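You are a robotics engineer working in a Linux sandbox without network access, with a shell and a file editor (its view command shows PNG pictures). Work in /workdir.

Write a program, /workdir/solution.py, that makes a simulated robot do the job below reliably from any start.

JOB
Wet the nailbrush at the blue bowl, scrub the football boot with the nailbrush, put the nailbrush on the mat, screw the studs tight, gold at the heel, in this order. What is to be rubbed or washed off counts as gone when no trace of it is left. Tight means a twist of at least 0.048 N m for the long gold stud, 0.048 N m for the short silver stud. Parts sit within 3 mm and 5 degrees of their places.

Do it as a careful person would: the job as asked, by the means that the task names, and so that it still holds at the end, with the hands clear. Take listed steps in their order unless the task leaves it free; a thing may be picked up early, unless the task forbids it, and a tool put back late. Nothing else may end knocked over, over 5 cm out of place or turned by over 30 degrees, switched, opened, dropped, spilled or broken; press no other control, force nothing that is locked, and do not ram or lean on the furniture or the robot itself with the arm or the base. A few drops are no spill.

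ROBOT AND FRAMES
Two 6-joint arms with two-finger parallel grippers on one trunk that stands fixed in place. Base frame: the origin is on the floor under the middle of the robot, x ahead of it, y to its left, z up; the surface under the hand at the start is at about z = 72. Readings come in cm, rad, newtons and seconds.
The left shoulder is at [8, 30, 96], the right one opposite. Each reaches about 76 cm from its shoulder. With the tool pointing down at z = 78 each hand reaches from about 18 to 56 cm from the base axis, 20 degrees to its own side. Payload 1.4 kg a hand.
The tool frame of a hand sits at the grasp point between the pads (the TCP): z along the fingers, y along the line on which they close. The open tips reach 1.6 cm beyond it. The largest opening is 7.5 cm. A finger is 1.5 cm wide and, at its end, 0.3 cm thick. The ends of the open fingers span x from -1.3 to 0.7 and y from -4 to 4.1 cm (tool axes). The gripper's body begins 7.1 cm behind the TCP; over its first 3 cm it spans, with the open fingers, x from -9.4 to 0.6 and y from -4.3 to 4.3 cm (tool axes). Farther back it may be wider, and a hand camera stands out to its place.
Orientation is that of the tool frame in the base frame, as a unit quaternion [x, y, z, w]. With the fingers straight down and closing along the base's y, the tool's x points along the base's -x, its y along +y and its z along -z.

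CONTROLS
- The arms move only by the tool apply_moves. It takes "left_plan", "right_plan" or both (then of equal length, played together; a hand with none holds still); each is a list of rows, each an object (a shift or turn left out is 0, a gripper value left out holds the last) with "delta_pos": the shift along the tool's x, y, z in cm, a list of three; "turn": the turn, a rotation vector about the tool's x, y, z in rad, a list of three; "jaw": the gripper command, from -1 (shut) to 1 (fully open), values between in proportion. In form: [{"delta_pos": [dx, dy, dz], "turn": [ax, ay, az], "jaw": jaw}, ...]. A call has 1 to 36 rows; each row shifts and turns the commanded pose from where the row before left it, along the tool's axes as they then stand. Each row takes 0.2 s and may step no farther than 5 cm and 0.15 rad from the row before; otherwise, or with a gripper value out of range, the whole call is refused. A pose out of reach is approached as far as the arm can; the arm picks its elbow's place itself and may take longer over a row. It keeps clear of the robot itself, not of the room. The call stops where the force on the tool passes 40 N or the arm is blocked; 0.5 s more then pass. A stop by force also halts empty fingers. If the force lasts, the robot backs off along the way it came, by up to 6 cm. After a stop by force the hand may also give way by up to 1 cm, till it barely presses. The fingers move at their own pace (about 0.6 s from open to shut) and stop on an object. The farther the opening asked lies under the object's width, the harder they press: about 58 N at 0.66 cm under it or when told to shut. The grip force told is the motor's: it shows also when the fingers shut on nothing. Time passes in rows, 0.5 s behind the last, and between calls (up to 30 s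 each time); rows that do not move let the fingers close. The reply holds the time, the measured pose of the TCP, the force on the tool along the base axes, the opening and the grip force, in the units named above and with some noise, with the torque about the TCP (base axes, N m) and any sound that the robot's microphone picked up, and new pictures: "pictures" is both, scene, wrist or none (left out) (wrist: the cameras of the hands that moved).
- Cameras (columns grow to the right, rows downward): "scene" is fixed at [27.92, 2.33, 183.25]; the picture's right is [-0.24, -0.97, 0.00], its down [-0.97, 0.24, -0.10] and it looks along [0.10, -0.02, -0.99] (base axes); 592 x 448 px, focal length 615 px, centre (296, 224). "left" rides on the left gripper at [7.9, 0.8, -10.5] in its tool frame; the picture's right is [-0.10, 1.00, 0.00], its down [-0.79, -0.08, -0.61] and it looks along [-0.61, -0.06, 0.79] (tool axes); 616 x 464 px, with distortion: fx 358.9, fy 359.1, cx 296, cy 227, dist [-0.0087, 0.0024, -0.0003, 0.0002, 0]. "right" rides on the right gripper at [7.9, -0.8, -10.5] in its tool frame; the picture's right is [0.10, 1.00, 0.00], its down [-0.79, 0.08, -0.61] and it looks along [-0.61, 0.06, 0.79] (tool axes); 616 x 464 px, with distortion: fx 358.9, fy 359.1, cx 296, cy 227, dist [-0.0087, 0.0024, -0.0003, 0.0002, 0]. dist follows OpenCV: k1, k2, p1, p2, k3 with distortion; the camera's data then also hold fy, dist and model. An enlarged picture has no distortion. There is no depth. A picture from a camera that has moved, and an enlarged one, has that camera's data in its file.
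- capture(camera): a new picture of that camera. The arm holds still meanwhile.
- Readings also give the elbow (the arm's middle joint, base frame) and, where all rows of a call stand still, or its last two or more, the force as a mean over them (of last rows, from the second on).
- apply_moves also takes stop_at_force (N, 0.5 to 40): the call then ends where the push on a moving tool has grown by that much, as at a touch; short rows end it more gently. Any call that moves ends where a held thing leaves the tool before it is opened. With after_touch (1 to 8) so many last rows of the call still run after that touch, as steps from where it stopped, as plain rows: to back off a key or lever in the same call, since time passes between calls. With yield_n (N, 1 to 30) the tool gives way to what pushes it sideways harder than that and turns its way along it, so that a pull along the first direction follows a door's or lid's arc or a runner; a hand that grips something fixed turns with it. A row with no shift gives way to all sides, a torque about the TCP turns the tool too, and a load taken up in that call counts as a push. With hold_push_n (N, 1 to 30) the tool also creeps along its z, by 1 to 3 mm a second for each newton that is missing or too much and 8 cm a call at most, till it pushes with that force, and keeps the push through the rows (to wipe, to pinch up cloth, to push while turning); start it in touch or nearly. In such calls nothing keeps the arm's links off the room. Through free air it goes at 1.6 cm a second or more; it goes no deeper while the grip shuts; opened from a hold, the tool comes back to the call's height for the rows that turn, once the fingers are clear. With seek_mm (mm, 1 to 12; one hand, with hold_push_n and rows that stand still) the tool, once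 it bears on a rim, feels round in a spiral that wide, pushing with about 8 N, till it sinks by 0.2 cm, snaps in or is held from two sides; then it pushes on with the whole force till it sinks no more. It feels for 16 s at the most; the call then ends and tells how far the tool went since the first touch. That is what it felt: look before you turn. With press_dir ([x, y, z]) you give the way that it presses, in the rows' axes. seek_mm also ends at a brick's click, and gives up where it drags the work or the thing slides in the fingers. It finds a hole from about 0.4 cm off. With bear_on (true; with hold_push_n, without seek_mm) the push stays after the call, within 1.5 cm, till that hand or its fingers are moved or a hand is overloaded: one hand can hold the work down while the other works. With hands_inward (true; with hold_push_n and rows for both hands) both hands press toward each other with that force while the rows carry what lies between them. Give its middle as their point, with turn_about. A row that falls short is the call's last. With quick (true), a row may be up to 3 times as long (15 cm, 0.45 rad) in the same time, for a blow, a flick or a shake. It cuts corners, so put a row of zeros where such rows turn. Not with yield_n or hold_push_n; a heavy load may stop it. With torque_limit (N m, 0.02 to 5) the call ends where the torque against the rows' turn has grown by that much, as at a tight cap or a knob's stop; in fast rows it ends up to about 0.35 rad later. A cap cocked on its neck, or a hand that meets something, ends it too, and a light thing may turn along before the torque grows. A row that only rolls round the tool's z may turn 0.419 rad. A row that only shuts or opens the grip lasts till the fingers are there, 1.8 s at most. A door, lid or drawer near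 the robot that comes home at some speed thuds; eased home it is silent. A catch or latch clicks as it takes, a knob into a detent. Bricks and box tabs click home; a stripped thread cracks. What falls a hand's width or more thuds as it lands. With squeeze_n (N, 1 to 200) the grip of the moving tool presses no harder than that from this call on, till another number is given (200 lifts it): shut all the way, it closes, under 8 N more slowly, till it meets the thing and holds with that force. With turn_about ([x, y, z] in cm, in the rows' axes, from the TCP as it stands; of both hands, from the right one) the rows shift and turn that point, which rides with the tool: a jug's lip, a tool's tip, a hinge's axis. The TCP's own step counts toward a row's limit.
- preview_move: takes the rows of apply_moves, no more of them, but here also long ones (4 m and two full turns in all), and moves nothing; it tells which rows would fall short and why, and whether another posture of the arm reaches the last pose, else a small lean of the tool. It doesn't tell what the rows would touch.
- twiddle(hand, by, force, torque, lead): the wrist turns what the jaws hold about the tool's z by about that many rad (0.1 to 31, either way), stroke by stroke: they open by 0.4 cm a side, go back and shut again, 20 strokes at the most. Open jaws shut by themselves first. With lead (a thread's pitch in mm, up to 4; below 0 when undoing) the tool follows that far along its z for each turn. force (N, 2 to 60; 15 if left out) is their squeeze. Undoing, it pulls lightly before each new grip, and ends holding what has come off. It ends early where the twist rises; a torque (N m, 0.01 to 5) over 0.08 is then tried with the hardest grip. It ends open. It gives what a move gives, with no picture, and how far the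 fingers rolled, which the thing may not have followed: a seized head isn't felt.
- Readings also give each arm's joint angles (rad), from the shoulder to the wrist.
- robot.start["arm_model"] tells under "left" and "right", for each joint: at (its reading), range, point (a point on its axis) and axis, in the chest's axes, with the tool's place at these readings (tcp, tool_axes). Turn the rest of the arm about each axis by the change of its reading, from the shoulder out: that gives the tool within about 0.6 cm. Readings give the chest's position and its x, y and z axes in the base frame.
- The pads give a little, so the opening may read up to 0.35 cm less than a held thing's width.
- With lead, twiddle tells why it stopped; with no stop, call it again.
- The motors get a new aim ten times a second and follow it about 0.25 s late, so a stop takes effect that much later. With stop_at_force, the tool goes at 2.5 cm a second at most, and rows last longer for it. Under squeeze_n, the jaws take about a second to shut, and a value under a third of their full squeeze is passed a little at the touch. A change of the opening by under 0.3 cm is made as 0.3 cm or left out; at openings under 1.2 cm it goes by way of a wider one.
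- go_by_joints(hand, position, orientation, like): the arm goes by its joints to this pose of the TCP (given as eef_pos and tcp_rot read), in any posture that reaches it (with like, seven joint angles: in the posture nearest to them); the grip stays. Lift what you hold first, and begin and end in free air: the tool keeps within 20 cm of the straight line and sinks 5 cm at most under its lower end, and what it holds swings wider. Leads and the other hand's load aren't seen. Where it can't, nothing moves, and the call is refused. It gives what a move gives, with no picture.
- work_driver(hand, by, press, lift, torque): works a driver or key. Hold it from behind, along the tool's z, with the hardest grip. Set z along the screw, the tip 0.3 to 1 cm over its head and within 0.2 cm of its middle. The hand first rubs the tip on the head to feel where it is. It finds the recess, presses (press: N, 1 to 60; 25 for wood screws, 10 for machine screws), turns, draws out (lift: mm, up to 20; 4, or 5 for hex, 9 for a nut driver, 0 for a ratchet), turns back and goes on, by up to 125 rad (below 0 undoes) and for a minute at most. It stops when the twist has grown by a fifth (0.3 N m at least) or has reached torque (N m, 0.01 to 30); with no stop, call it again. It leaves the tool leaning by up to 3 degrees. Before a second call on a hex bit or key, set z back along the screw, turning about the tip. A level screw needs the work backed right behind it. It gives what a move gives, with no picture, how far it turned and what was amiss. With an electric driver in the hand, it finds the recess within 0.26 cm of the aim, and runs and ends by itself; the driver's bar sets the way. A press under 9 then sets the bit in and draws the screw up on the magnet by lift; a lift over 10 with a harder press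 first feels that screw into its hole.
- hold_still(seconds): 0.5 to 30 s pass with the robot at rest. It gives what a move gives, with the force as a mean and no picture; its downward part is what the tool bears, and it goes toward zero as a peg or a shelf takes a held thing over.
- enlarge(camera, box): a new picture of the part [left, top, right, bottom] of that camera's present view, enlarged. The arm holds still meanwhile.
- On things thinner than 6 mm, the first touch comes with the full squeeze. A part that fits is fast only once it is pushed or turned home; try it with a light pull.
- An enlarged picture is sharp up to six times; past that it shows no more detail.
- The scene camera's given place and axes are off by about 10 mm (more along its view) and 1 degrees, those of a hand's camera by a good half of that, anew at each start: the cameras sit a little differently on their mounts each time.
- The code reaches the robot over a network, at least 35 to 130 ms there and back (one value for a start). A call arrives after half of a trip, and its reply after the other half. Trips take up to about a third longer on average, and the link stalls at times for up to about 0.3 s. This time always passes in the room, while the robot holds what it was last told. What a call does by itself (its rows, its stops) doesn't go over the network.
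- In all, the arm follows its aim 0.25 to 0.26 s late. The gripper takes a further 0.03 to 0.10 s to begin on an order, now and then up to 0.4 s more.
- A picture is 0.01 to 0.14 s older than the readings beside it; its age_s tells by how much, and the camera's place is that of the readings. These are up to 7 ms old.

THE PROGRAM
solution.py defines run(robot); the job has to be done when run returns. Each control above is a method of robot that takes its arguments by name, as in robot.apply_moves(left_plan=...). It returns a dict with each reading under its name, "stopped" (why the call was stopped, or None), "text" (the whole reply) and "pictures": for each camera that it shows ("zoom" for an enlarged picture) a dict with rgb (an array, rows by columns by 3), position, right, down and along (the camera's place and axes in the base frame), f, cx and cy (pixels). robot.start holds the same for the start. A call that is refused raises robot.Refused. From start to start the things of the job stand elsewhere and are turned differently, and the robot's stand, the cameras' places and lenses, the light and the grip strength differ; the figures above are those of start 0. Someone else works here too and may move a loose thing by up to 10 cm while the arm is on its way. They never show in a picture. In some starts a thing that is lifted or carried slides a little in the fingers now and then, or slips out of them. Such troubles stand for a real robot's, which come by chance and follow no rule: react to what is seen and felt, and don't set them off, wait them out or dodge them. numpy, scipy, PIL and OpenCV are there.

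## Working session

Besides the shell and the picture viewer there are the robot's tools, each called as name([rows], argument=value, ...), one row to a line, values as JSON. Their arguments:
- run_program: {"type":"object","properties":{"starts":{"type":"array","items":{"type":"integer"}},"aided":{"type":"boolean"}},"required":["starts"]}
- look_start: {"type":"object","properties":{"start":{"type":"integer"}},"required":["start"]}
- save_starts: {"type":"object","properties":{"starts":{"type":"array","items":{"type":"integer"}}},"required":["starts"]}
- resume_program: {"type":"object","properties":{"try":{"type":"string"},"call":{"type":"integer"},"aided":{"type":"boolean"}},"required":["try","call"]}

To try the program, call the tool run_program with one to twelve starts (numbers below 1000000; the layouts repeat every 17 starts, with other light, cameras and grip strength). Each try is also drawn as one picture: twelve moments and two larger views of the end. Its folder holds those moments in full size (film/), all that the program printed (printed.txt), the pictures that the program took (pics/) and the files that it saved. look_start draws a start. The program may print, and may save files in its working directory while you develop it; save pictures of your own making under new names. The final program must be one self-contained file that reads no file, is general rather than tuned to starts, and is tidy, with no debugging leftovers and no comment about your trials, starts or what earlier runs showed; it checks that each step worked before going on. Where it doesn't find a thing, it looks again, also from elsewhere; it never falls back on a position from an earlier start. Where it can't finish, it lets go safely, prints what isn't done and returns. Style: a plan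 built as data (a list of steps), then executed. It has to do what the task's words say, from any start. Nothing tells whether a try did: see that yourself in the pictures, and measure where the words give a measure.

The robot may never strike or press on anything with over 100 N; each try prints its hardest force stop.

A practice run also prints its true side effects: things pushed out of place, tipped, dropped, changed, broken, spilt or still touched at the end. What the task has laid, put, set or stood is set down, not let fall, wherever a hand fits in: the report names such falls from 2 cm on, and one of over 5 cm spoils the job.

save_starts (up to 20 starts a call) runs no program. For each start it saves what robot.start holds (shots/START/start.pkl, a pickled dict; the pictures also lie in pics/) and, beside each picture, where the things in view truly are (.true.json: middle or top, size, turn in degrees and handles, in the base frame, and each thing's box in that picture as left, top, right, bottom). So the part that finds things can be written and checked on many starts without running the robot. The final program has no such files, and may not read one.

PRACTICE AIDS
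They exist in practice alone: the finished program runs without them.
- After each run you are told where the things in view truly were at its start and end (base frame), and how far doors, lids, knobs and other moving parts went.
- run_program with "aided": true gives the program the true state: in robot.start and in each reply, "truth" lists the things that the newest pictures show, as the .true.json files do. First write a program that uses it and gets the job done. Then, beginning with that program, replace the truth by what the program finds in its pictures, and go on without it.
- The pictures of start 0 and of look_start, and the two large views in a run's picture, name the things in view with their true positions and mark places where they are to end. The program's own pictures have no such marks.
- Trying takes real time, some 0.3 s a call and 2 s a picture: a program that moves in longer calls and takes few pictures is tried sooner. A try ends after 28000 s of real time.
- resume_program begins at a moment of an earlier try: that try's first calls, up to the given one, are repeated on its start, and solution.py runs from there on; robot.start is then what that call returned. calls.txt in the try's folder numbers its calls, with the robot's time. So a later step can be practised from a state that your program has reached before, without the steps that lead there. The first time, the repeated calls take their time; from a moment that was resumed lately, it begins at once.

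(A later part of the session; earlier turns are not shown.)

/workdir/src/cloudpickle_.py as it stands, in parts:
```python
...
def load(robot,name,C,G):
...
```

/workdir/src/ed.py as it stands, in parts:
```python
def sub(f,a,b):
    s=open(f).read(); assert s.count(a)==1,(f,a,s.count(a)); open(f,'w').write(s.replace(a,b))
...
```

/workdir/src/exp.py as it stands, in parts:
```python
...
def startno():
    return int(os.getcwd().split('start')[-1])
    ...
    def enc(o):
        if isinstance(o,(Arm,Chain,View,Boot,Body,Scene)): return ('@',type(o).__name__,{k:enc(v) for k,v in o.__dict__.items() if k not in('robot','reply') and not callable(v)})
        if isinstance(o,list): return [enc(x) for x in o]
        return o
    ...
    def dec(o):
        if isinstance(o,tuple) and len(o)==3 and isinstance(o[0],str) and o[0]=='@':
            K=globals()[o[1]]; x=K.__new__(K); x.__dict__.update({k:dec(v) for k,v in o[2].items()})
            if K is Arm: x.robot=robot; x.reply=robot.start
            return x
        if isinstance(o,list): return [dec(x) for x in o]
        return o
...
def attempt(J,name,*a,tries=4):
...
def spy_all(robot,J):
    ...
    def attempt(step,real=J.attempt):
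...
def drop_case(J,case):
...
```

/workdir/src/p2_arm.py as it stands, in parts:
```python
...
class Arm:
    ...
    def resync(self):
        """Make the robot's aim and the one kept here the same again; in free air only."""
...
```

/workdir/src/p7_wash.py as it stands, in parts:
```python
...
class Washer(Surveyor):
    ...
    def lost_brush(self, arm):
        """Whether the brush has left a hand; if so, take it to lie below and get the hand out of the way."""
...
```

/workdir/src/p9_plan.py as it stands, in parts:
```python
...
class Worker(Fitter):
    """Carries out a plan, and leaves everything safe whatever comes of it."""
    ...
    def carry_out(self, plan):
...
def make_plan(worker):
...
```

```bash
cd /workdir; cat src/p9_plan.py src/exp.py src/cloudpickle_.py src/dev.py src/ed.py src/off.py
```

```text
# ---------------------------------------------------------------- the plan

SOCKET_ORDER = {4: "far toe", 5: "near toe", 2: "far middle", 3: "near middle", 0: "far heel", 1: "near heel"}
Step = collections.namedtuple("Step", "goal action arguments tries vital", defaults=((), 6, True))


class Worker(Fitter):
    """Carries out a plan, and leaves everything safe whatever comes of it."""

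    def recover(self):
        for arm in (self.left, self.right):
            if arm.astray:
                arm.back_off()
            self.lost_brush(arm)

    def attempt(self, step):
        """Whether a step came off within its tries."""
        for _ in range(step.tries):
            try:
                self.recover()
                step.action(*step.arguments)
                return True
            except Exception as trouble:
                print(f"{step.goal}: {trouble}")
        return False

    def let_go(self, arm):
        """Set down what a hand holds, in a good place or else on what lies under it."""
        if isinstance(arm.held, Stud):
            self.attempt(Step("put the stud down", lambda: arm.held and self.lay_stud(self.best_lay(0)), tries=2))
        elif arm.held:
            self.attempt(Step("put the brush down", self.stow_brush, tries=2))
        if arm.held:
            spheres = arm.load().spheres()
            height = (spheres[:, 2] - spheres[:, 3] - self.scene.ground(spheres[:, :3])).min()
            self.attempt(Step("lower the hand", lambda: arm.line(raised(arm.pose(), -height), 1.0, stop_at_force=15), tries=1))
            arm.held = None
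            arm.set_opening(min(arm.opening + 1.5, FULL_OPENING), rest=4)
            arm.back_off()

    def withdraw(self):
        for arm in (self.left, self.right):
            self.let_go(arm)
        for arm in (self.left, self.right):
            self.park(arm)

    def carry_out(self, plan):
        undone = {step.goal: None for step in plan}
        for step in plan:
            if self.attempt(step):
                undone.pop(step.goal, None)
            elif step.vital:
                break
        self.attempt(Step("clear the hands", self.withdraw, tries=3))
        print("Not done: " + "; ".join(undone) if undone else "The job is done.")


def make_plan(worker):
    studs = [Step(f"screw a {KINDS[socket]} stud tight in the {place} socket", worker.screw_in, (socket,), vital=False)
             for socket, place in SOCKET_ORDER.items()]
    return [Step("find the boot, the bowl, the brush and the mat", worker.find_things, tries=3),
            Step("calibrate the left hand", worker.calibrate, (worker.left, 5), 3),
            Step("calibrate the right hand", worker.calibrate, (worker.right, 4), 3),
            Step("wet the brush at the bowl", worker.wet_brush, tries=10),
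            Step("scrub the boot", worker.scrub, tries=10),
            Step("put the brush on the mat", worker.stow_brush, tries=10),
            Step("calibrate the left hand for the studs", worker.calibrate, (worker.left, 7), 3),
            *studs,
            *studs,         # one that failed may come off once the others are out of its way
            Step("free the hands", worker.withdraw, tries=3),
            Step("leave the brush on the mat", worker.check_brush, tries=3)]


def run(robot):
    worker = Worker(robot)
    worker.carry_out(make_plan(worker))
import json
LOG=[]
def truth(robot,arm=None):
    r=robot.capture(camera=arm.side if arm else 'scene'); return r['truth']
def near(T,p,name='stud'):
    c=[t for t in T if name in t['name']]
    return min(c,key=lambda t:np.linalg.norm(np.array(t['centre'])-p)) if c else None
def quick_cal(sc,arm,count=7):
    boot=sc.boot
    p,R=arm.pose(); arm.line((p+[0,0,7],R),rest=0); arm.resync()
    q,eye=sc.lookouts(arm,boot.sockets,(22,27,33,40))
    steep=unit(eye-boot.p)[:,2]; k=steep>min(.5,steep.max()-.15); q,eye=q[k],eye[k]
    for g in spread_out(q,q[np.linalg.norm(q-np.median(q,0),axis=1).argmin()],count):
        sc.travel(arm,arm.pose_at(g)); v=arm.look()
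        arm.brightest=np.maximum(arm.brightest,v.rgb.max(2))
        ok=boot.sight(arm,v)
        if ok: rms=arm.calibrate()
        log('cal',len(q),g,ok,len(arm.sightings[-1][2]) if ok else 0,round(rms,2) if ok else '')
    arm.tips=finger_tips(arm); rms=arm.calibrate()
    e=arm.error;log('calibrated',arm.side,arm.tips is not None,round(rms,2),'off',e[:6]/DEG,'shift',e[6:9],'cam',e[9:12],e[12:15]/DEG,'lash',(BACKLASH+e[16:])/DEG)
def guard(f):
    def run(robot):
        import traceback
        try: f(robot)
        except Exception as e:
            log(traceback.format_exc()); print('EXC',repr(e)[:100])
    return run
def save_state(name,*arms):
    pickle.dump([{k:v for k,v in a.__dict__.items() if k not in('robot','reply','lens','chain')}|{'chain':a.chain.__dict__} for a in arms],open(name,'wb'))

def startno():
    return int(os.getcwd().split('start')[-1])
import os
def gpoint(lean):
    d=np.array([np.sin(lean),0,np.cos(lean)]); f=np.array([-np.cos(lean),0,np.sin(lean)])
    s=np.clip(.2*(1/np.tan(max(lean,.01))-np.tan(lean)),-.35,.7)
    return np.array([.5,0,1.58])-.25*d+s*f
def at(point,yaw,lean,G=None):
    R=attitude(yaw,lean); return point-R@(gpoint(lean) if G is None else G),R
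def say(tag,arm,G=np.zeros(3),ref=np.zeros(3)):
    p,R=arm.pose(); r=arm.reply
    print(tag,'t%.0f'%r['clock'],'at',p+R@G-ref,'yaw %.1f'%(heading(R[:,1])/DEG-90),'open %.2f'%arm.opening,'grip',r[arm.side+'_grip_force'],'F',arm.force,'M',r[arm.side+'_moment'],r['stopped'] or '', ' '.join(l for l in r['text'].split('\n') if 'sound' in l or 'hear' in l))
def tz(robot,arm,point,width,ref):
    import json
    arm.lens.p,arm.lens.R=arm.camera(arm.pose()); size=arm.lens.size
    half=size/2*np.clip(width*arm.lens.scale(point)/size[0],1/6,1.); mid=np.clip(arm.lens.pixels(point),half,size-half)
    r=robot.enlarge(camera=arm.side,box=[float(v) for v in np.r_[mid-half,mid+half]])
    t=near(r.get('truth',[]),point)
    if t: print('   truth',np.array(t['centre'])-ref,t['yaw'],t['tilt'])
    return arm.view(r['pictures']['zoom']),t
_log=open('log.txt','w')
def log(*a):
    _print(*a,file=_log,flush=True)
def say(tag,arm,G=np.zeros(3),ref=np.zeros(3)):
    p,R=arm.pose(); r=arm.reply
    log(tag,'t%.0f'%r['clock'],'at',p+R@G-ref,'yaw %.1f'%(heading(R[:,1])/DEG-90),'open %.2f'%arm.opening,'grip',r[arm.side+'_grip_force'],'F',arm.force,'M',r[arm.side+'_moment'],r['stopped'] or '', [l for l in r['text'].split('\n') if not l.startswith(('left','right','chest','clock','stopped'))] or '')
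TR={}
def tz(robot,arm,point,width):
    arm.lens.p,arm.lens.R=arm.camera(arm.pose()); size=arm.lens.size
    half=size/2*np.clip(width*arm.lens.scale(point)/size[0],1/6,1.); mid=np.clip(arm.lens.pixels(point),half,size-half)
    r=robot.enlarge(camera=arm.side,box=[float(v) for v in np.r_[mid-half,mid+half]])
    TR['t']=near(r.get('truth',[]),point)
    return arm.view(r['pictures']['zoom'])
def tt(ref=0):
    t=TR['t']; return 'truth %s %d/%d'%(np.array(t['centre'])-ref,t['yaw'],t['tilt']) if t else ''
NPIC=[0]
def keep(view,*bodies,sk=None):
    from PIL import Image
    im=(255*(view.rgb/255)**.7).astype(np.uint8).copy()
    for b in bodies:
        P,A,L=b.edges(view.p)
        if sk is not None: k=sk.visible(P); P,A=P[k],A[k]
        for a,c in zip(view.pixels(P-.025*A),view.pixels(P+.025*A)): cv2.line(im,tuple((a*16).astype(int)),tuple((c*16).astype(int)),(255,0,255),1,cv2.LINE_AA,4)
    NPIC[0]+=1; Image.fromarray(im).save('fit%03d.jpg'%NPIC[0],quality=85); return NPIC[0]
DATA=[]
def stash(tag,view,arm,**k):
    DATA.append(dict(tag=tag,view={a:b for a,b in view.__dict__.items() if a!='rgb'},png=cv2.imencode('.png',view.rgb)[1],pose=arm.pose(),opening=arm.opening,truth=TR.get('t'),q=arm.q,sense=arm.sense,
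        **{a:(b.__dict__ if isinstance(b,Body) else b) for a,b in k.items()}))
    with open('data.pkl','ab') as f: pickle.dump(DATA.pop(),f)
def spy(robot):
    """log every zoom's truth"""
    real=robot.enlarge
    def enlarge(**k):
        r=real(**k); TR['all']=r.get('truth',[]); return r
    robot.enlarge=enlarge
    g=globals(); w=g['watch']
    def watch(arm,guess,*a,**k):
        s,sk=w(arm,guess,*a,**k); TR['t']=near(TR['all'],s.middle); i=keep(sk.view,s,sk=sk); h=s.seen_from(arm.pose())
        if TR.get('stash'): stash('watch',sk.view,arm,stud=s,guess=guess)
        log('  see',i,s.kind[0],'%.2f'%s.score,'mid',s.middle,'tilt %.1f yaw %.1f'%(s.tilt/DEG,heading(s.R[:,0])/DEG),'in',h.middle,tt()); return s,sk
    g['watch']=watch
def say(tag,arm,G=np.zeros(3),ref=np.zeros(3)):
    p,R=arm.pose(); r=arm.reply
    log(tag,'t%.0f'%r['clock'],'at',p+R@G-ref,'yaw %.1f'%(heading(R[:,1])/DEG-90),'open %.2f'%arm.opening,'grip',r[arm.side+'_grip_force'],'F',arm.force,'M',r[arm.side+'_moment'],r['stopped'] or '', [l for l in r['text'].split('\n') if not l.startswith(('left','right','chest','clock','stop'))] or '')
STD=('clock','_eef_pos','_tcp_rot','_contact_force','_moment','_opening','_grip_force','_joint angles','_elbow','chest','_mean force','picture','joints allow','stops so far')
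def tap(robot):
    """log odd reply lines, keep newest truth"""
    for name in ('apply_moves','go_by_joints','capture','enlarge','hold_still'):
        def w(real=getattr(robot,name),name=name,**k):
            r=real(**k); TR['clock']=r.get('clock',TR.get('clock')); TR['n']=TR.get('n',0)+1
            if r.get('truth'): TR['all']=r['truth']
            odd=[l for l in r['text'].split('\n') if l.strip() and not any(s in l.split(':')[0] for s in STD)]
            if name in('apply_moves','go_by_joints') and (odd or r['stopped']): log('    !',TR['n'],name,r['stopped'],' / '.join(odd)[:300])
            return r
        setattr(robot,name,w)
def trace(obj,*names):
    for name in names:
        def w(*a,real=getattr(obj,name),name=name,**k):
            log('t%.0f #%d'%(TR.get('clock') or 0,TR.get('n',0)),name,*[x.side if isinstance(x,Arm) else x for x in a if isinstance(x,(str,Arm,int,float))])
            return real(*a,**k)
        setattr(obj,name,w)
def tru(name,p=0):
    t=near(TR.get('all',[]),p,name); return 'truth %s y%s t%s'%(t.get('centre',t.get('top')),t.get('yaw'),t.get('tilt')) if t else 'truth -'
def over(v,b):
    im=(255*(v.rgb/255)**.7).astype(np.uint8).copy(); m=red_parts(v).astype(np.uint8)
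    cv2.drawContours(im,cv2.findContours(m,cv2.RETR_LIST,cv2.CHAIN_APPROX_NONE)[0],-1,(255,255,0),1)
    for H,c in((BACK_HULL,(0,255,255)),(BRISTLE_HULL,(0,0,255))):
        cv2.polylines(im,[cv2.convexHull((16*v.pixels(b.p+H@b.R.T).clip(-2000,2000)).astype(np.int32))],True,c,1,cv2.LINE_AA,4)
    NPIC[0]+=1; cv2.imwrite('fit%03d.jpg'%NPIC[0],im[...,::-1]); return NPIC[0]
def spy_large(J):
    g=globals(); f=g['fit_brush']
    def fit_brush(guess,sils,*a,**k):
        b=f(guess,sils,*a,**k); TR['fit']=TR.get('fit',[])[-1:]+[b]; TR['view']=sils[-1].view; return b
    g['fit_brush']=fit_brush
    def tell(tag,b,*more):
        log('   '+tag,over(TR['view'],b),'/'.join('%.2f'%x.score for x in TR['fit']),(b.p-1.85*b.axis+TR.get('off',0)).round(1),'y%.0f t%.1f'%(heading(b.R[:,0])/DEG,b.tilt/DEG),*more,tru('brush')); TR['fit']=[]
    def make_out_brush(*a,real=J.make_out_brush):
        r=real(*a); tell('found %s'%r,J.scene.brush); return r
    def see_brush(arm,real=J.see_brush):
        r=real(arm); tell('brush %s'%r,TR['fit'][-1]); return r
    def feel_brush(arm,real=J.feel_brush):
        r=real(arm); tell('held',arm.load(),'in',arm.held.middle.round(1),'lean %.0f'%(hand_lean(arm.held)/DEG),'o%.2f'%arm.opening); return r
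    def see_bowl(view,d,real=J.see_bowl):
        r=real(view,d); b=J.scene.bowl; log('   bowl',r,keep(view,b),'%.2f'%b.score,(b.p+TR.get('off',0)).round(1),tru('bowl')); return r
    for w in (make_out_brush,see_brush,feel_brush,see_bowl): setattr(J,w.__name__,w)
def freeze(J,name='state.pkl'):
    """pickle a station's state for resume_program"""
    import types
    def enc(o):
        if isinstance(o,(Arm,Chain,View,Boot,Body,Scene)): return ('@',type(o).__name__,{k:enc(v) for k,v in o.__dict__.items() if k not in('robot','reply') and not callable(v)})
        if isinstance(o,list): return [enc(x) for x in o]
        return o
    pickle.dump({k:enc(v) for k,v in J.__dict__.items() if k not in('robot','known','debug') and not callable(v)},open(name,'wb')); log('FROZEN',name,'at call',TR.get('n'))
def thaw(robot,name,C):
    def dec(o):
        if isinstance(o,tuple) and len(o)==3 and isinstance(o[0],str) and o[0]=='@':
            K=globals()[o[1]]; x=K.__new__(K); x.__dict__.update({k:dec(v) for k,v in o[2].items()})
            if K is Arm: x.robot=robot; x.reply=robot.start
            return x
        if isinstance(o,list): return [dec(x) for x in o]
        return o
    J=C.__new__(C); J.__dict__.update({k:dec(v) for k,v in pickle.load(open(name,'rb')).items()}); J.robot=robot; J.known={}; return J

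def attempt(J,name,*a,tries=4):
    for i in range(tries):
        try:
            for arm in (J.left,J.right):
                if arm.astray: arm.back_off()
            return getattr(J,name)(*a)
        except Trouble as e:
            import traceback; log('TROUBLE',name,e,[f.name for f in traceback.extract_tb(e.__traceback__) if f.name!='w'][1:])
    raise RuntimeError('gave up '+name)
def spy_travel(J):
    for arm in (J.left,J.right):
        def w(real=arm.resync,arm=arm):
            if not arm.astray and abs(arm.aim-arm.q).max()>.05: log('   RESYNC',arm.side,'aim',arm.aim,'q',arm.q)
            real()
        arm.resync=w
def spy_studs(J):
    def desc(s):
        t=near(TR.get('all',[]),s.middle+TR.get('off',0)); h=s.seen_from(J.left.pose())
        return '%s %.2f mid %s t%.0f y%.0f in %s lean %.0f | %s'%(s.kind[0],s.score,s.middle,s.tilt/DEG,heading(s.R[:,0])/DEG,h.middle,hand_lean(h)/DEG,
            '%s %s y%s t%s'%(t['name'][-8:],t['centre'],t.get('yaw'),t.get('tilt')) if t else '-')
    def close_up(*a,real=J.close_up,**k):
        TR['sk']=real(*a,**k); return TR['sk']
    def watch(stud,*a,real=J.watch,**k):
        s,sk=real(stud,*a,**k); log('   see',keep(sk.view,s,sk=sk),desc(s)); return s,sk
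    def examine(*a,real=J.examine,**k):
        s=real(*a,**k); log('   exa',keep(TR['sk'].view,s,sk=TR['sk']),desc(s)); return s
    def find_seat(socket,sk,near_,*a,real=J.find_seat):
        p,sc=real(socket,sk,near_,*a); log('   seat',keep(sk.view,Rings(p,WASHER),sk=sk),'%.2f'%sc,p,p-J.scene.boot.sockets[socket]); return p,sc
    def best_take(stud,socket,real=J.best_take):
        r=real(stud,socket)
        if not TR.get('quiet'):
            h=stud.seen_from(r[1]) if r[1] else None
            log('   take?',stud.kind[0],J.scene.boot.local(stud.middle),'t%.0f'%(stud.tilt/DEG),'%.2f'%r[0],r[2],h and 'in %s lean %.0f yaw %.0f'%(h.middle,hand_lean(h)/DEG,hand_heading(r[1][1])/DEG))
        return r
    def best_lay(socket,real=J.best_lay):
        TR['quiet']=1
        try: s=real(socket)
        finally: TR['quiet']=0
        log('   lay',J.scene.boot.local(s.middle),'t%.0f'%(s.tilt/DEG)); return s
    def swing(*a,real=J.swing,**k):
        r=real(*a,**k); TR['swing']=np.array(r)/DEG; return r
    for f in (close_up,watch,examine,find_seat,best_take,best_lay,swing): setattr(J,f.__name__,f)
    trace(J,'survey','take_stud','lay_stud','start_thread','run_down')
    J.debug=lambda tag:say('    '+tag,J.left,GRIP)
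def freeze(J,name='state.pkl'):
    import cloudpickle_ as cp
    cp.dump(J,name,globals()); log('FROZEN',name,'at call',TR.get('n'))
def thaw(robot,name,C):
    import cloudpickle_ as cp
    return cp.load(robot,name,C,globals())
def spy_all(robot,J):
    import traceback
    tap(robot); spy_travel(J); spy_studs(J); spy_large(J)
    trace(J,'locate','find_brush','pass_brush','take_brush','set_brush','scrub_round')
    def mud_left(arm,real=J.mud_left):
        m=real(arm); log('   MUD %.2f'%m); return m
    J.mud_left=mud_left
    def attempt(step,real=J.attempt):
        def action(*a):
            try: return step.action(*a)
            except Exception as e:
                log('TROUBLE' if isinstance(e,Trouble) else 'BUG',repr(e)[:150],['%s:%d'%(f.name,f.lineno) for f in traceback.extract_tb(e.__traceback__) if 'exp' not in f.filename and '<str' not in f.filename]); raise
        n=TR.get('n'); ok=real(step._replace(action=action))
        if TR.get('n')!=n:
            TR['k']=TR.get('k',0)+1; log('DONE' if ok else 'FAILED',step.goal,'t',TR['clock'],'cpu %.0f'%time.process_time()); freeze(J,'state%02d.pkl'%TR['k'])
        if 'calib' in step.goal and robot.start.get('truth'):
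            b=near(robot.start['truth'],0,'boot')
            if b: TR['off']=np.array([*b['centre'][:2],86.4])-J.scene.boot.p; log('off',-TR['off'])
        return ok
    J.attempt=attempt
import builtins; _print=builtins.print
def print(*a):
    log('PRINT',*a)
    if str(a[0]).startswith(('Not done','The job','EXC')): _print(str(a[0])[:100])
DROPS=[((-13,-34,TABLE),90,7),((-13,-34,TABLE),165,13),('bowl',90,12),('bowl',165,16),('rim',0,12),((-17,-10,BOARD),90,9),
       ((-17,-8,BOARD),165,14),((0,-5,0),90,6),((-5,-6,0),25,6),((8,-19,BOARD),60,10),((-8,-24,TABLE),-90,8),((-12,-8,RACK),0,9)]
def drop_case(J,case):
    arm,sc=J.right,J.scene
    J.locate(arm,'bowl'); J.hold_brush(arm,'dip'); J.park(J.left)
    where,roll,h=DROPS[case]
    p=sc.bowl.p-5*UP+(where=='rim')*np.array([-4.,0,0]) if isinstance(where,str) else sc.boot.world(where)
    for up in (0,2,4,7,10):
        B=[Brush(p+(h+up)*UP,spin(UP,y*DEG)@spin((0,1,0),t*DEG)@spin((1,0,0),s*roll*DEG)) for y in range(-180,180,15) for t in (0,15,30) for s in (1,-1)]
        P=[arm.held.holder(b) for b in B]; room=sc.room(arm,P,7.5); 
        for i in np.argsort(-np.minimum(room,2)+.01*np.arange(len(room))%6/6)[:6]:
            if room[i]>.8:
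                try: sc.travel(arm,P[i])
                except Trouble as e: log('drop travel',e); J.recover(); continue
                log('DROP',case,up,B[i].p,B[i].tilt/DEG); arm.jaw=1.0
                try: arm.send([arm.aim]*8)
                except Stopped: arm.back_off()
                return
    raise RuntimeError('no drop')
import pickle,io,numpy as np
KINDS=('Arm','Chain','View','Boot','Body','Rings','Stud','Brush','Scene')
def dump(J,name,G):
    table=[];ids={}
    def enc(o):
        if type(o).__name__ in KINDS:
            if id(o) not in ids:
                ids[id(o)]=len(table); table.append(None)
                table[ids[id(o)]]=(type(o).__name__,{k:enc(v) for k,v in o.__dict__.items() if k not in('robot','reply') and not callable(v)})
            return ('@',ids[id(o)])
        if isinstance(o,list): return [enc(x) for x in o]
        if isinstance(o,dict): return {k:enc(v) for k,v in o.items()}
        return o
    top={k:enc(v) for k,v in J.__dict__.items() if k not in('robot','known','debug') and not callable(v)}
    pickle.dump((table,top),open(name,'wb'))
def load(robot,name,C,G):
    table,top=pickle.load(open(name,'rb')); objs=[G[k].__new__(G[k]) for k,_ in table]
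    def dec(o):
        if isinstance(o,tuple) and len(o)==2 and isinstance(o[0],str) and o[0]=='@': return objs[o[1]]
        if isinstance(o,list): return [dec(x) for x in o]
        if isinstance(o,dict): return {k:dec(v) for k,v in o.items()}
        return o
    for x,(k,d) in zip(objs,table):
        x.__dict__.update(dec(d))
        if k=='Arm': x.robot=robot; x.reply=robot.start if robot else None
    J=C.__new__(C); J.__dict__.update(dec(top)); J.robot=robot; J.known={}; return J
"""dev helpers: load parts as one namespace, logging robot wrapper"""
import glob, os, pickle, time, sys
os.environ.setdefault('OMP_NUM_THREADS','1'); os.environ.setdefault('OPENBLAS_NUM_THREADS','1')
def source():
    return ''.join(open(f).read() for f in sorted(glob.glob('/workdir/src/p[0-9]_*.py')))
def load(g):
    for f in sorted(glob.glob('/workdir/src/p[0-9]_*.py')):
        exec(compile(open(f).read(), f, 'exec'), g)
    g['np'].set_printoptions(linewidth=220, suppress=True, precision=2)
def sub(f,a,b):
    s=open(f).read(); assert s.count(a)==1,(f,a,s.count(a)); open(f,'w').write(s.replace(a,b))
def cut(f,a,b,new):
    s=open(f).read(); assert s.count(a)==1,(f,a,s.count(a)); i=s.index(a); j=s.index(b,i) if b else len(s); open(f,'w').write(s[:i]+new+s[j:])
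C,A,B,D,S,T,W,F,P=['/workdir/src/'+n+'.py' for n in('p1_core','p2_arm','p3_boot','p4_stud','p5_space','p6_things','p7_wash','p8_fit','p9_plan')]
L='/workdir/src/p7_look.py'
import sys; sys.path.insert(0,'/workdir/src'); sys.path.insert(0,'/workdir')
import dev,pickle,json,glob,time; dev.load(globals())
from PIL import Image
from sheet import sheet
def pic(f):
    d=json.load(open(f[:-4]+'.json')); d['rgb']=np.array(Image.open(f).convert('RGB')); return d
def show(ims,cols=4,w=None,out='/workdir/v/a.png'):
    ims=[np.dstack([i]*3) if i.ndim==2 else i for i in ims]
    if w: ims=[cv2.resize(i,(w,w*i.shape[0]//i.shape[1]),interpolation=cv2.INTER_AREA) for i in ims]
    H=max(i.shape[0] for i in ims); W=max(i.shape[1] for i in ims)
    ims=[np.pad(i,((0,H-i.shape[0]),(0,W-i.shape[1]),(0,0))) for i in ims]
    while len(ims)%cols: ims.append(0*ims[0])
    Image.fromarray(np.vstack([np.hstack(ims[i:i+cols]) for i in range(0,len(ims),cols)]).astype(np.uint8)).save(out)
def draw(view,stud,sk=None,crop=1.7,size=380):
    P,A,L=stud.edges(view.p)
    if sk is not None: k=sk.visible(P); P,A=P[k],A[k]
    c=view.pixels(stud.middle); s=view.scale(stud.middle)*crop; z=size/2/s
    M=np.array([[z,0,size/2-z*c[0]],[0,z,size/2-z*c[1]]])
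    im=cv2.warpAffine((255*(view.rgb/255)**.7).astype(np.uint8),M,(size,size),flags=cv2.INTER_CUBIC)
    for a,b in zip(view.pixels(P-.03*A),view.pixels(P+.03*A)):
        cv2.line(im,tuple(((M@[*a,1])*16).astype(int)),tuple(((M@[*b,1])*16).astype(int)),(255,0,255),1,cv2.LINE_AA,4)
    cv2.putText(im,'%s %.2f t%.0f'%(stud.kind[0],stud.score,stud.tilt/DEG),(2,13),0,.45,(255,0,0),1)
    return im
def data(run):
    out=[]
    with open(run+'/data.pkl','rb') as f:
        while True:
            try: d=pickle.load(f)
            except EOFError: return out
            v=View.__new__(View); v.solids=hand_solids(d['pose'],d['opening']); v.__dict__.update(d['view']); v.rgb=cv2.imdecode(d.pop('png'),1); d['view']=v
            for k,b in d.items():
                if isinstance(b,dict) and 'score' in b:
                    C=Stud if 'kind' in b else Rings if 'radii' in b else Brush; o=C.__new__(C); o.__dict__.update(b); d[k]=o
            out.append(d)
def offline(n):
    class R: start=pickle.load(open('/workdir/shots/%d/start.pkl'%n,'rb'))
    T=pickle.load(open('/workdir/layouts.pkl','rb'))[n]; get=lambda k:[t for t in T if k in t['name']]
    b=get('boot')[0]['centre']; sc=Scene((Arm(R,'left'),Arm(R,'right'))); sc.boot=Boot([b[0],b[1],86.4],0)
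    return sc,*sc.arms,get
def station(n,C):
    sc,L,A,get=offline(n); J=C(L.robot); J.scene=sc; J.left,J.right=L,A
    b=get('brush')[0]; sc.brush=Brush(np.r_[b['centre'][:2],76],spin(UP,b['yaw']*DEG)); sc.bowl=Rings(np.r_[get('bowl')[0]['centre'][:2],77],BOWL_RIM); sc.mat=Body(np.array(get('mat')[0]['top']),spin(UP,np.pi/2))
    return J,get
ln=lambda P:'lean %.0f head %.0f'%(np.arccos(-P[1][2,2])/DEG,wrap(hand_heading(P[1]))/DEG) if P else 'NONE'
```

```bash
cd /workdir; python3 - <<'E'
exec(open('src/ed.py').read())
sub('src/cloudpickle_.py',"        if isinstance(o,list): return [enc(x) for x in o]\n","        if isinstance(o,list): return [enc(x) for x in o]\n        if type(o) is tuple: return tuple(enc(x) for x in o)\n")
sub('src/cloudpickle_.py',"        if isinstance(o,list): return [dec(x) for x in o]\n","        if isinstance(o,list): return [dec(x) for x in o]\n        if type(o) is tuple: return tuple(dec(x) for x in o)\n")
E
cat > solution.py <<'E'
import sys; sys.path.insert(0,'/workdir/src')
import dev,pickle,time; dev.load(globals()); exec(open('/workdir/src/exp.py').read())
@guard
def run(robot):
    J=Worker(robot); spy_all(robot,J)
    plan=make_plan(J)
    for s in plan[:3]: J.attempt(s)
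    if 1<startno()<12:
        drop_case(J,startno()%12)
        J.right.resync(); J.lost_brush(J.right)
    J.carry_out(plan[3:6]+plan[-2:])
E
cat src/smoke.py; cd /tmp/start3 && timeout 100 python3 /workdir/src/smoke.py; tail log.txt | cut -c1-200
```

```text
import runpy,pickle,sys
class R:
    start=pickle.load(open('/workdir/shots/3/start.pkl','rb'))
    class Refused(Exception): pass
    def _r(self,**k): return dict(self.start)
    apply_moves=go_by_joints=capture=enlarge=hold_still=_r
runpy.run_path('/workdir/solution.py')['run'](R())
EXC
    self.park(self.other(arm))
    ~~~~~~~~~^^^^^^^^^^^^^^^^^
  File "/workdir/src/p7_look.py", line 29, in park
    self.scene.travel(arm, pose)
    ~~~~~~~~~~~~~~~~~^^^^^^^^^^^
  File "/workdir/src/p5_space.py", line 173, in travel
    raise Trouble(f"the {arm.side} arm did not get there")
<run_path>.Trouble: the left arm did not get there

PRINT EXC Trouble('the left arm did not get there')
```

run_program(starts=[2,4,5,8,9,10,11,0,19,56,62,63], aided=true)

```text
start 2: the program ran to its end; ended at 204 s after 165 calls; force stops 0; side effects: boot brush was dropped, not set down; nailbrush was let fall 7 cm into its place; picture: runs/027_start2/film.png
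truly, at the start (base frame, cm): nailbrush middle [42.3, -8.2, 74.1], turned 34.0 degrees; blue bowl middle [71.9, -10.8, 74.5], turned 80.0 degrees; football boot middle [60.0, 24.0, 82.0], turned -90.0 degrees; mat top [46.5, -10.0, 72.3], turned -90.0 degrees; long gold stud middle [42.9, 33.0, 74.1], turned 57.0 degrees; long gold stud middle [51.4, 22.9, 74.1], turned -152.0 degrees; short silver stud middle [49.2, 42.2, 73.9], turned 137.0 degrees; short silver stud middle [44.8, 25.6, 73.9], turned -148.0 degrees; short silver stud middle [40.8, 18.9, 73.0], turned 118.0 degrees; short silver stud middle [49.6, 7.4, 73.9], turned 40.0 degrees; small green work board middle [55.0, 24.0, 72.9], turned -90.0 degrees; iron shoe last middle [60.0, 24.0, 79.0], turned -90.0 degrees
truly, at the end (base frame, cm): nailbrush middle [71.8, -10.6, 75.1], turned -157.0 degrees; blue bowl middle [71.9, -10.8, 74.5], turned 80.0 degrees; football boot middle [60.0, 24.0, 82.0], turned -90.0 degrees; mat top [46.5, -10.0, 72.3], turned -90.0 degrees; long gold stud middle [42.9, 33.0, 74.1], turned 57.0 degrees; long gold stud middle [51.4, 22.9, 74.1], turned -152.0 degrees; short silver stud middle [49.2, 42.2, 73.9], turned 137.0 degrees; short silver stud middle [44.8, 25.6, 73.9], turned -148.0 degrees; short silver stud middle [40.8, 18.9, 73.0], turned 118.0 degrees; short silver stud middle [49.6, 7.4, 73.9], turned 40.0 degrees
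Not done: wet the brush at the bowl; scrub the boot; put the brush on the mat; free the hands; leave

start 4: the program ran to its end; ended at 156 s after 125 calls; force stops 0; side effects: none; picture: runs/027_start4/film.png
truly, at the start (base frame, cm): nailbrush middle [42.9, -14.5, 74.1], turned -25.0 degrees; blue bowl middle [70.3, -14.5, 74.5], turned -104.0 degrees; football boot middle [60.0, 19.0, 82.0], turned -90.0 degrees; mat top [46.5, -15.0, 72.3], turned -90.0 degrees; long gold stud middle [52.2, 33.4, 74.1], turned -178.0 degrees; long gold stud middle [44.9, 15.6, 74.1], turned 124.0 degrees; short silver stud middle [37.1, 38.7, 72.8], turned 124.0 degrees; short silver stud middle [45.2, 22.2, 73.9], turned 110.0 degrees; short silver stud middle [47.5, 11.5, 74.3], turned -22.0 degrees; short silver stud middle [44.2, 5.9, 73.9], turned 123.0 degrees; small green work board middle [55.0, 19.0, 72.9], turned -90.0 degrees; iron shoe last middle [60.0, 19.0, 79.0], turned -90.0 degrees
truly, at the end (base frame, cm): nailbrush middle [52.6, -8.3, 74.1], turned 25.0 degrees; blue bowl middle [70.2, -14.5, 74.5], turned -104.0 degrees; football boot middle [60.0, 19.0, 82.0], turned -90.0 degrees; mat top [46.5, -15.0, 72.3], turned -90.0 degrees; long gold stud middle [52.2, 33.4, 74.1], turned -178.0 degrees; long gold stud middle [44.9, 15.6, 74.1], turned 124.0 degrees; short silver stud middle [37.1, 38.7, 72.8], turned 124.0 degrees; short silver stud middle [45.2, 22.2, 73.9], turned 110.0 degrees; short silver stud middle [47.5, 11.5, 74.3], turned -22.0 degrees; short silver stud middle [44.2, 5.9, 73.9], turned 123.0 degrees
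Not done: wet the brush at the bowl; scrub the boot; put the brush on the mat; free the hands; leave

start 5: the program ran to its end; ended at 429 s after 217 calls; force stops 0; side effects: none; picture: runs/027_start5/film.png
truly, at the start (base frame, cm): nailbrush middle [35.1, -18.9, 74.1], turned 28.0 degrees; blue bowl middle [51.5, -18.5, 74.5], turned 93.0 degrees; football boot middle [50.0, 14.0, 82.0], turned -90.0 degrees; mat top [36.5, -20.0, 72.3], turned -90.0 degrees; long gold stud middle [32.2, 24.1, 74.1], turned -54.0 degrees; long gold stud middle [39.8, 8.4, 74.1], turned 130.0 degrees; short silver stud middle [36.3, 29.4, 73.9], turned 139.0 degrees; short silver stud middle [40.3, 20.3, 73.7], turned 79.0 degrees; short silver stud middle [32.7, 6.8, 73.9], turned -57.0 degrees; short silver stud middle [41.9, 1.4, 73.9], turned -159.0 degrees; iron shoe last middle [50.0, 14.0, 79.0], turned -90.0 degrees; small green work board middle [45.0, 14.0, 72.9], turned -90.0 degrees; leaflet middle [80.9, 48.5, 85.3], turned -90.0 degrees
truly, at the end (base frame, cm): nailbrush middle [36.1, -20.2, 74.1], turned -100.0 degrees; blue bowl middle [51.5, -18.5, 74.5], turned 93.0 degrees; football boot middle [50.0, 14.0, 82.0], turned -90.0 degrees; mat top [36.5, -20.0, 72.3], turned -90.0 degrees; long gold stud middle [32.2, 24.1, 74.1], turned -54.0 degrees; long gold stud middle [39.8, 8.4, 74.1], turned 130.0 degrees; short silver stud middle [36.3, 29.4, 73.9], turned 139.0 degrees; short silver stud middle [40.3, 20.3, 73.7], turned 79.0 degrees; short silver stud middle [30.7, 6.9, 72.8], turned -17.0 degrees; short silver stud middle [41.9, 1.4, 73.9], turned -159.0 degrees
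The job is done.

start 8: the program ran to its end; ended at 339 s after 186 calls; force stops 0; side effects: none; picture: runs/027_start8/film.png
truly, at the start (base frame, cm): nailbrush middle [33.8, -25.6, 74.1], turned 159.0 degrees; blue bowl middle [53.2, -28.6, 74.5], turned 167.0 degrees; football boot middle [50.0, 9.0, 82.0], turned -90.0 degrees; mat top [36.5, -25.0, 72.3], turned -90.0 degrees; long gold stud middle [42.1, 14.1, 74.1], turned -19.0 degrees; long gold stud middle [33.4, 7.5, 74.1], turned 151.0 degrees; short silver stud middle [30.5, 17.4, 73.0], turned 116.0 degrees; short silver stud middle [33.7, 12.5, 73.9], turned 63.0 degrees; short silver stud middle [30.8, -1.6, 73.0], turned 59.0 degrees; short silver stud middle [34.4, -4.0, 73.9], turned 67.0 degrees; iron shoe last middle [50.0, 9.0, 79.0], turned -90.0 degrees; small green work board middle [45.0, 9.0, 72.9], turned -90.0 degrees; leaflet middle [80.9, 43.5, 85.3], turned -90.0 degrees
truly, at the end (base frame, cm): nailbrush middle [35.7, -24.6, 74.1], turned 109.0 degrees; blue bowl middle [53.2, -28.6, 74.5], turned 167.0 degrees; football boot middle [50.0, 9.0, 82.0], turned -90.0 degrees; mat top [36.5, -25.0, 72.3], turned -90.0 degrees; long gold stud middle [33.4, 7.5, 74.1], turned 151.0 degrees; short silver stud middle [30.5, 17.4, 73.0], turned 116.0 degrees; short silver stud middle [33.7, 12.5, 73.9], turned 63.0 degrees; short silver stud middle [30.8, -1.6, 73.0], turned 59.0 degrees; short silver stud middle [34.4, -4.0, 73.9], turned 67.0 degrees
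The job is done.

start 9: the program ran to its end; ended at 574 s after 282 calls; force stops 0; side effects: boot brush was dropped, not set down; nailbrush was let fall 8 cm into its place; picture: runs/027_start9/film.png
truly, at the start (base frame, cm): nailbrush middle [49.9, -21.1, 74.1], turned -95.0 degrees; blue bowl middle [67.5, -19.1, 74.5], turned -146.0 degrees; football boot middle [60.0, 14.0, 82.0], turned -90.0 degrees; mat top [46.5, -20.0, 72.3], turned -90.0 degrees; long gold stud middle [43.1, 19.2, 74.1], turned 49.0 degrees; long gold stud middle [40.9, 11.9, 73.2], turned -125.0 degrees; short silver stud middle [42.2, 31.0, 73.9], turned 104.0 degrees; short silver stud middle [44.7, 14.3, 73.7], turned 96.0 degrees; short silver stud middle [52.0, 9.0, 73.9], turned 109.0 degrees; short silver stud middle [42.4, 1.5, 73.9], turned -145.0 degrees; small green work board middle [55.0, 14.0, 72.9], turned -90.0 degrees; iron shoe last middle [60.0, 14.0, 79.0], turned -90.0 degrees
truly, at the end (base frame, cm): nailbrush middle [71.8, 6.2, 73.8], turned 108.0 degrees; blue bowl middle [67.5, -19.1, 74.5], turned -146.0 degrees; football boot middle [60.0, 14.0, 82.0], turned -90.0 degrees; mat top [46.5, -20.0, 72.3], turned -90.0 degrees; long gold stud middle [43.1, 19.2, 74.1], turned 49.0 degrees; long gold stud middle [40.9, 11.9, 73.2], turned -125.0 degrees; short silver stud middle [42.2, 31.0, 73.9], turned 104.0 degrees; short silver stud middle [44.7, 14.3, 73.7], turned 96.0 degrees; short silver stud middle [52.0, 9.0, 73.9], turned 109.0 degrees; short silver stud middle [42.4, 1.5, 73.9], turned -145.0 degrees
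Not done: wet the brush at the bowl; scrub the boot; put the brush on the mat; free the hands; leave

start 10: the program ran to its end; ended at 349 s after 177 calls; force stops 0; side effects: none; picture: runs/027_start10/film.png
truly, at the start (base frame, cm): nailbrush middle [44.0, -20.1, 74.1], turned -69.0 degrees; blue bowl middle [58.6, -23.8, 74.5], turned -49.0 degrees; football boot middle [60.0, 9.0, 82.0], turned -90.0 degrees; mat top [46.5, -25.0, 72.3], turned -90.0 degrees; long gold stud middle [39.4, 16.0, 72.8], turned -117.0 degrees; long gold stud middle [51.6, 4.3, 74.1], turned -42.0 degrees; short silver stud middle [37.4, 30.5, 72.8], turned 27.0 degrees; short silver stud middle [51.7, 11.3, 73.9], turned 140.0 degrees; short silver stud middle [42.9, 1.0, 73.9], turned -115.0 degrees; short silver stud middle [48.3, -7.5, 73.9], turned 60.0 degrees; small green work board middle [55.0, 9.0, 72.9], turned -90.0 degrees; iron shoe last middle [60.0, 9.0, 79.0], turned -90.0 degrees
truly, at the end (base frame, cm): nailbrush middle [46.3, -24.6, 74.1], turned 121.0 degrees; blue bowl middle [58.6, -23.8, 74.5], turned -49.0 degrees; football boot middle [60.0, 9.0, 82.0], turned -90.0 degrees; mat top [46.5, -25.0, 72.3], turned -90.0 degrees; long gold stud middle [39.4, 16.0, 72.8], turned -117.0 degrees; short silver stud middle [37.4, 30.5, 72.8], turned 27.0 degrees; short silver stud middle [51.7, 11.3, 73.9], turned 140.0 degrees; short silver stud middle [42.9, 1.0, 73.9], turned -115.0 degrees; short silver stud middle [48.3, -7.5, 73.9], turned 60.0 degrees
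The job is done.

start 11: the program ran to its end; ended at 437 s after 245 calls; force stops 0; side effects: none; picture: runs/027_start11/film.png
truly, at the start (base frame, cm): nailbrush middle [34.8, -30.1, 74.1], turned 14.0 degrees; blue bowl middle [51.3, -22.0, 74.5], turned 88.0 degrees; football boot middle [50.0, 9.0, 82.0], turned -90.0 degrees; mat top [36.5, -25.0, 72.3], turned -90.0 degrees; long gold stud middle [29.7, 18.5, 72.9], turned 67.0 degrees; long gold stud middle [33.2, 4.1, 74.1], turned -130.0 degrees; short silver stud middle [40.9, 21.5, 73.9], turned -79.0 degrees; short silver stud middle [39.7, 11.8, 73.8], turned 56.0 degrees; short silver stud middle [42.0, -3.5, 73.9], turned 89.0 degrees; short silver stud middle [37.3, -10.4, 73.9], turned 137.0 degrees; iron shoe last middle [50.0, 9.0, 79.0], turned -90.0 degrees; small green work board middle [45.0, 9.0, 72.9], turned -90.0 degrees; leaflet middle [80.9, 43.5, 85.3], turned -90.0 degrees
truly, at the end (base frame, cm): nailbrush middle [36.2, -24.9, 74.1], turned -90.0 degrees; blue bowl middle [51.3, -22.0, 74.5], turned 88.0 degrees; football boot middle [50.0, 9.0, 82.0], turned -90.0 degrees; mat top [36.5, -25.0, 72.3], turned -90.0 degrees; long gold stud middle [29.7, 18.5, 72.9], turned 67.0 degrees; long gold stud middle [33.2, 4.1, 74.1], turned -130.0 degrees; short silver stud middle [39.7, 11.8, 73.8], turned 56.0 degrees; short silver stud middle [42.0, -3.5, 73.9], turned 89.0 degrees; short silver stud middle [37.3, -10.4, 73.9], turned 137.0 degrees
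The job is done.

start 0: the program ran to its end; ended at 282 s after 139 calls; force stops 0; side effects: none; picture: runs/027_start0/film.png
truly, at the start (base frame, cm): nailbrush middle [37.1, -24.2, 74.1], turned 94.0 degrees; blue bowl middle [54.9, -23.9, 74.5], turned -18.0 degrees; football boot middle [50.0, 9.0, 82.0], turned -90.0 degrees; mat top [36.5, -25.0, 72.3], turned -90.0 degrees; long gold stud middle [40.4, 15.7, 74.1], turned -122.0 degrees; long gold stud middle [28.1, 5.3, 72.8], turned 9.0 degrees; short silver stud middle [35.8, 26.9, 73.9], turned 66.0 degrees; short silver stud middle [37.5, 11.5, 74.3], turned -39.0 degrees; short silver stud middle [41.5, 4.5, 73.9], turned 89.0 degrees; short silver stud middle [42.5, -9.2, 73.9], turned 153.0 degrees; iron shoe last middle [50.0, 9.0, 79.0], turned -90.0 degrees; small green work board middle [45.0, 9.0, 72.9], turned -90.0 degrees; leaflet middle [80.9, 43.5, 85.3], turned -90.0 degrees
truly, at the end (base frame, cm): nailbrush middle [36.6, -25.1, 74.1], turned -70.0 degrees; blue bowl middle [54.9, -23.9, 74.5], turned -18.0 degrees; football boot middle [50.0, 9.0, 82.0], turned -90.0 degrees; mat top [36.5, -25.0, 72.3], turned -90.0 degrees; long gold stud middle [40.4, 15.7, 74.1], turned -122.0 degrees; long gold stud middle [28.1, 5.3, 72.8], turned 9.0 degrees; short silver stud middle [35.8, 26.9, 73.9], turned 66.0 degrees; short silver stud middle [37.5, 11.5, 74.3], turned -39.0 degrees; short silver stud middle [41.5, 4.5, 73.9], turned 89.0 degrees; short silver stud middle [42.5, -9.2, 73.9], turned 153.0 degrees
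The job is done.

start 19: the program ran to its end; ended at 344 s after 168 calls; force stops 0; side effects: none; picture: runs/027_start19/film.png
truly, at the start (base frame, cm): nailbrush middle [42.3, -8.2, 74.1], turned 34.0 degrees; blue bowl middle [71.9, -10.8, 74.5], turned 80.0 degrees; football boot middle [60.0, 24.0, 82.0], turned -90.0 degrees; mat top [46.5, -10.0, 72.3], turned -90.0 degrees; long gold stud middle [42.9, 33.0, 74.1], turned 57.0 degrees; long gold stud middle [51.4, 22.9, 74.1], turned -152.0 degrees; short silver stud middle [49.2, 42.2, 73.9], turned 137.0 degrees; short silver stud middle [44.8, 25.6, 73.9], turned -148.0 degrees; short silver stud middle [40.8, 18.9, 73.0], turned 118.0 degrees; short silver stud middle [49.6, 7.4, 73.9], turned 40.0 degrees; small green work board middle [55.0, 24.0, 72.9], turned -90.0 degrees; iron shoe last middle [60.0, 24.0, 79.0], turned -90.0 degrees
truly, at the end (base frame, cm): nailbrush middle [46.2, -9.8, 74.1], turned 80.0 degrees; blue bowl middle [71.9, -10.8, 74.5], turned 80.0 degrees; football boot middle [60.0, 24.0, 82.0], turned -90.0 degrees; mat top [46.5, -10.0, 72.3], turned -90.0 degrees; long gold stud middle [42.9, 33.0, 74.1], turned 57.0 degrees; long gold stud middle [51.4, 22.9, 74.1], turned -152.0 degrees; short silver stud middle [49.2, 42.2, 73.9], turned 137.0 degrees; short silver stud middle [44.8, 25.6, 73.9], turned -148.0 degrees; short silver stud middle [40.8, 18.9, 73.0], turned 118.0 degrees; short silver stud middle [49.6, 7.4, 73.9], turned 40.0 degrees
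The job is done.

start 56: the program ran to its end; ended at 279 s after 134 calls; force stops 0; side effects: none; picture: runs/027_start56/film.png
truly, at the start (base frame, cm): nailbrush middle [35.1, -18.9, 74.1], turned 28.0 degrees; blue bowl middle [51.5, -18.5, 74.5], turned 93.0 degrees; football boot middle [50.0, 14.0, 82.0], turned -90.0 degrees; mat top [36.5, -20.0, 72.3], turned -90.0 degrees; long gold stud middle [32.2, 24.1, 74.1], turned -54.0 degrees; long gold stud middle [39.8, 8.4, 74.1], turned 130.0 degrees; short silver stud middle [36.3, 29.4, 73.9], turned 139.0 degrees; short silver stud middle [40.3, 20.3, 73.7], turned 79.0 degrees; short silver stud middle [32.7, 6.8, 73.9], turned -57.0 degrees; short silver stud middle [41.9, 1.4, 73.9], turned -159.0 degrees; iron shoe last middle [50.0, 14.0, 79.0], turned -90.0 degrees; small green work board middle [45.0, 14.0, 72.9], turned -90.0 degrees
truly, at the end (base frame, cm): nailbrush middle [36.4, -18.9, 74.1], turned -100.0 degrees; blue bowl middle [51.5, -18.5, 74.5], turned 93.0 degrees; football boot middle [50.0, 14.0, 82.0], turned -90.0 degrees; mat top [36.5, -20.0, 72.3], turned -90.0 degrees; long gold stud middle [32.2, 24.1, 74.1], turned -54.0 degrees; long gold stud middle [39.8, 8.4, 74.1], turned 130.0 degrees; short silver stud middle [36.3, 29.4, 73.9], turned 139.0 degrees; short silver stud middle [32.7, 6.8, 73.9], turned -57.0 degrees; short silver stud middle [41.9, 1.4, 73.9], turned -159.0 degrees
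The job is done.

start 62: the program ran to its end; ended at 297 s after 143 calls; force stops 0; side effects: none; picture: runs/027_start62/film.png
truly, at the start (base frame, cm): nailbrush middle [34.8, -30.1, 74.1], turned 14.0 degrees; blue bowl middle [51.3, -22.0, 74.5], turned 88.0 degrees; football boot middle [50.0, 9.0, 82.0], turned -90.0 degrees; mat top [36.5, -25.0, 72.3], turned -90.0 degrees; long gold stud middle [29.7, 18.5, 72.9], turned 67.0 degrees; long gold stud middle [33.2, 4.1, 74.1], turned -130.0 degrees; short silver stud middle [40.9, 21.5, 73.9], turned -79.0 degrees; short silver stud middle [39.7, 11.8, 73.8], turned 56.0 degrees; short silver stud middle [42.0, -3.5, 73.9], turned 89.0 degrees; short silver stud middle [37.3, -10.4, 73.9], turned 137.0 degrees; iron shoe last middle [50.0, 9.0, 79.0], turned -90.0 degrees; small green work board middle [45.0, 9.0, 72.9], turned -90.0 degrees; leaflet middle [80.9, 43.5, 85.3], turned -90.0 degrees
truly, at the end (base frame, cm): nailbrush middle [36.3, -24.7, 74.1], turned -90.0 degrees; blue bowl middle [51.3, -22.0, 74.5], turned 88.0 degrees; football boot middle [50.0, 9.0, 82.0], turned -90.0 degrees; mat top [36.5, -25.0, 72.3], turned -90.0 degrees; long gold stud middle [29.7, 18.5, 72.9], turned 67.0 degrees; long gold stud middle [33.2, 4.1, 74.1], turned -130.0 degrees; short silver stud middle [40.9, 21.5, 73.9], turned -79.0 degrees; short silver stud middle [39.7, 11.8, 73.8], turned 56.0 degrees; short silver stud middle [42.0, -3.5, 73.9], turned 89.0 degrees; short silver stud middle [37.3, -10.4, 73.9], turned 137.0 degrees
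The job is done.

start 63: the program ran to its end; ended at 304 s after 162 calls; force stops 0; side effects: none; picture: runs/027_start63/film.png
truly, at the start (base frame, cm): nailbrush middle [40.7, -17.7, 74.1], turned -82.0 degrees; blue bowl middle [55.0, -13.6, 74.5], turned -66.0 degrees; football boot middle [55.0, 19.0, 82.0], turned -90.0 degrees; mat top [41.5, -15.0, 72.3], turned -90.0 degrees; long gold stud middle [45.0, 34.3, 74.1], turned -12.0 degrees; long gold stud middle [45.7, 17.1, 74.1], turned 75.0 degrees; short silver stud middle [44.5, 40.1, 73.9], turned -133.0 degrees; short silver stud middle [37.4, 24.9, 73.9], turned -94.0 degrees; short silver stud middle [33.7, 15.8, 73.0], turned -149.0 degrees; small green work board middle [50.0, 19.0, 72.9], turned -90.0 degrees; iron shoe last middle [55.0, 19.0, 79.0], turned -90.0 degrees
truly, at the end (base frame, cm): nailbrush middle [41.2, -14.5, 74.1], turned 101.0 degrees; blue bowl middle [55.0, -13.6, 74.5], turned -67.0 degrees; football boot middle [55.0, 19.0, 82.0], turned -90.0 degrees; mat top [41.5, -15.0, 72.3], turned -90.0 degrees; long gold stud middle [45.0, 34.3, 74.1], turned -12.0 degrees; long gold stud middle [45.7, 17.1, 74.1], turned 75.0 degrees; short silver stud middle [44.5, 40.1, 73.9], turned -133.0 degrees; short silver stud middle [37.4, 24.9, 73.9], turned -94.0 degrees; short silver stud middle [33.7, 15.8, 73.0], turned -149.0 degrees; short silver stud middle [37.3, 5.5, 73.9], turned 50.0 degrees
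The job is done.
```

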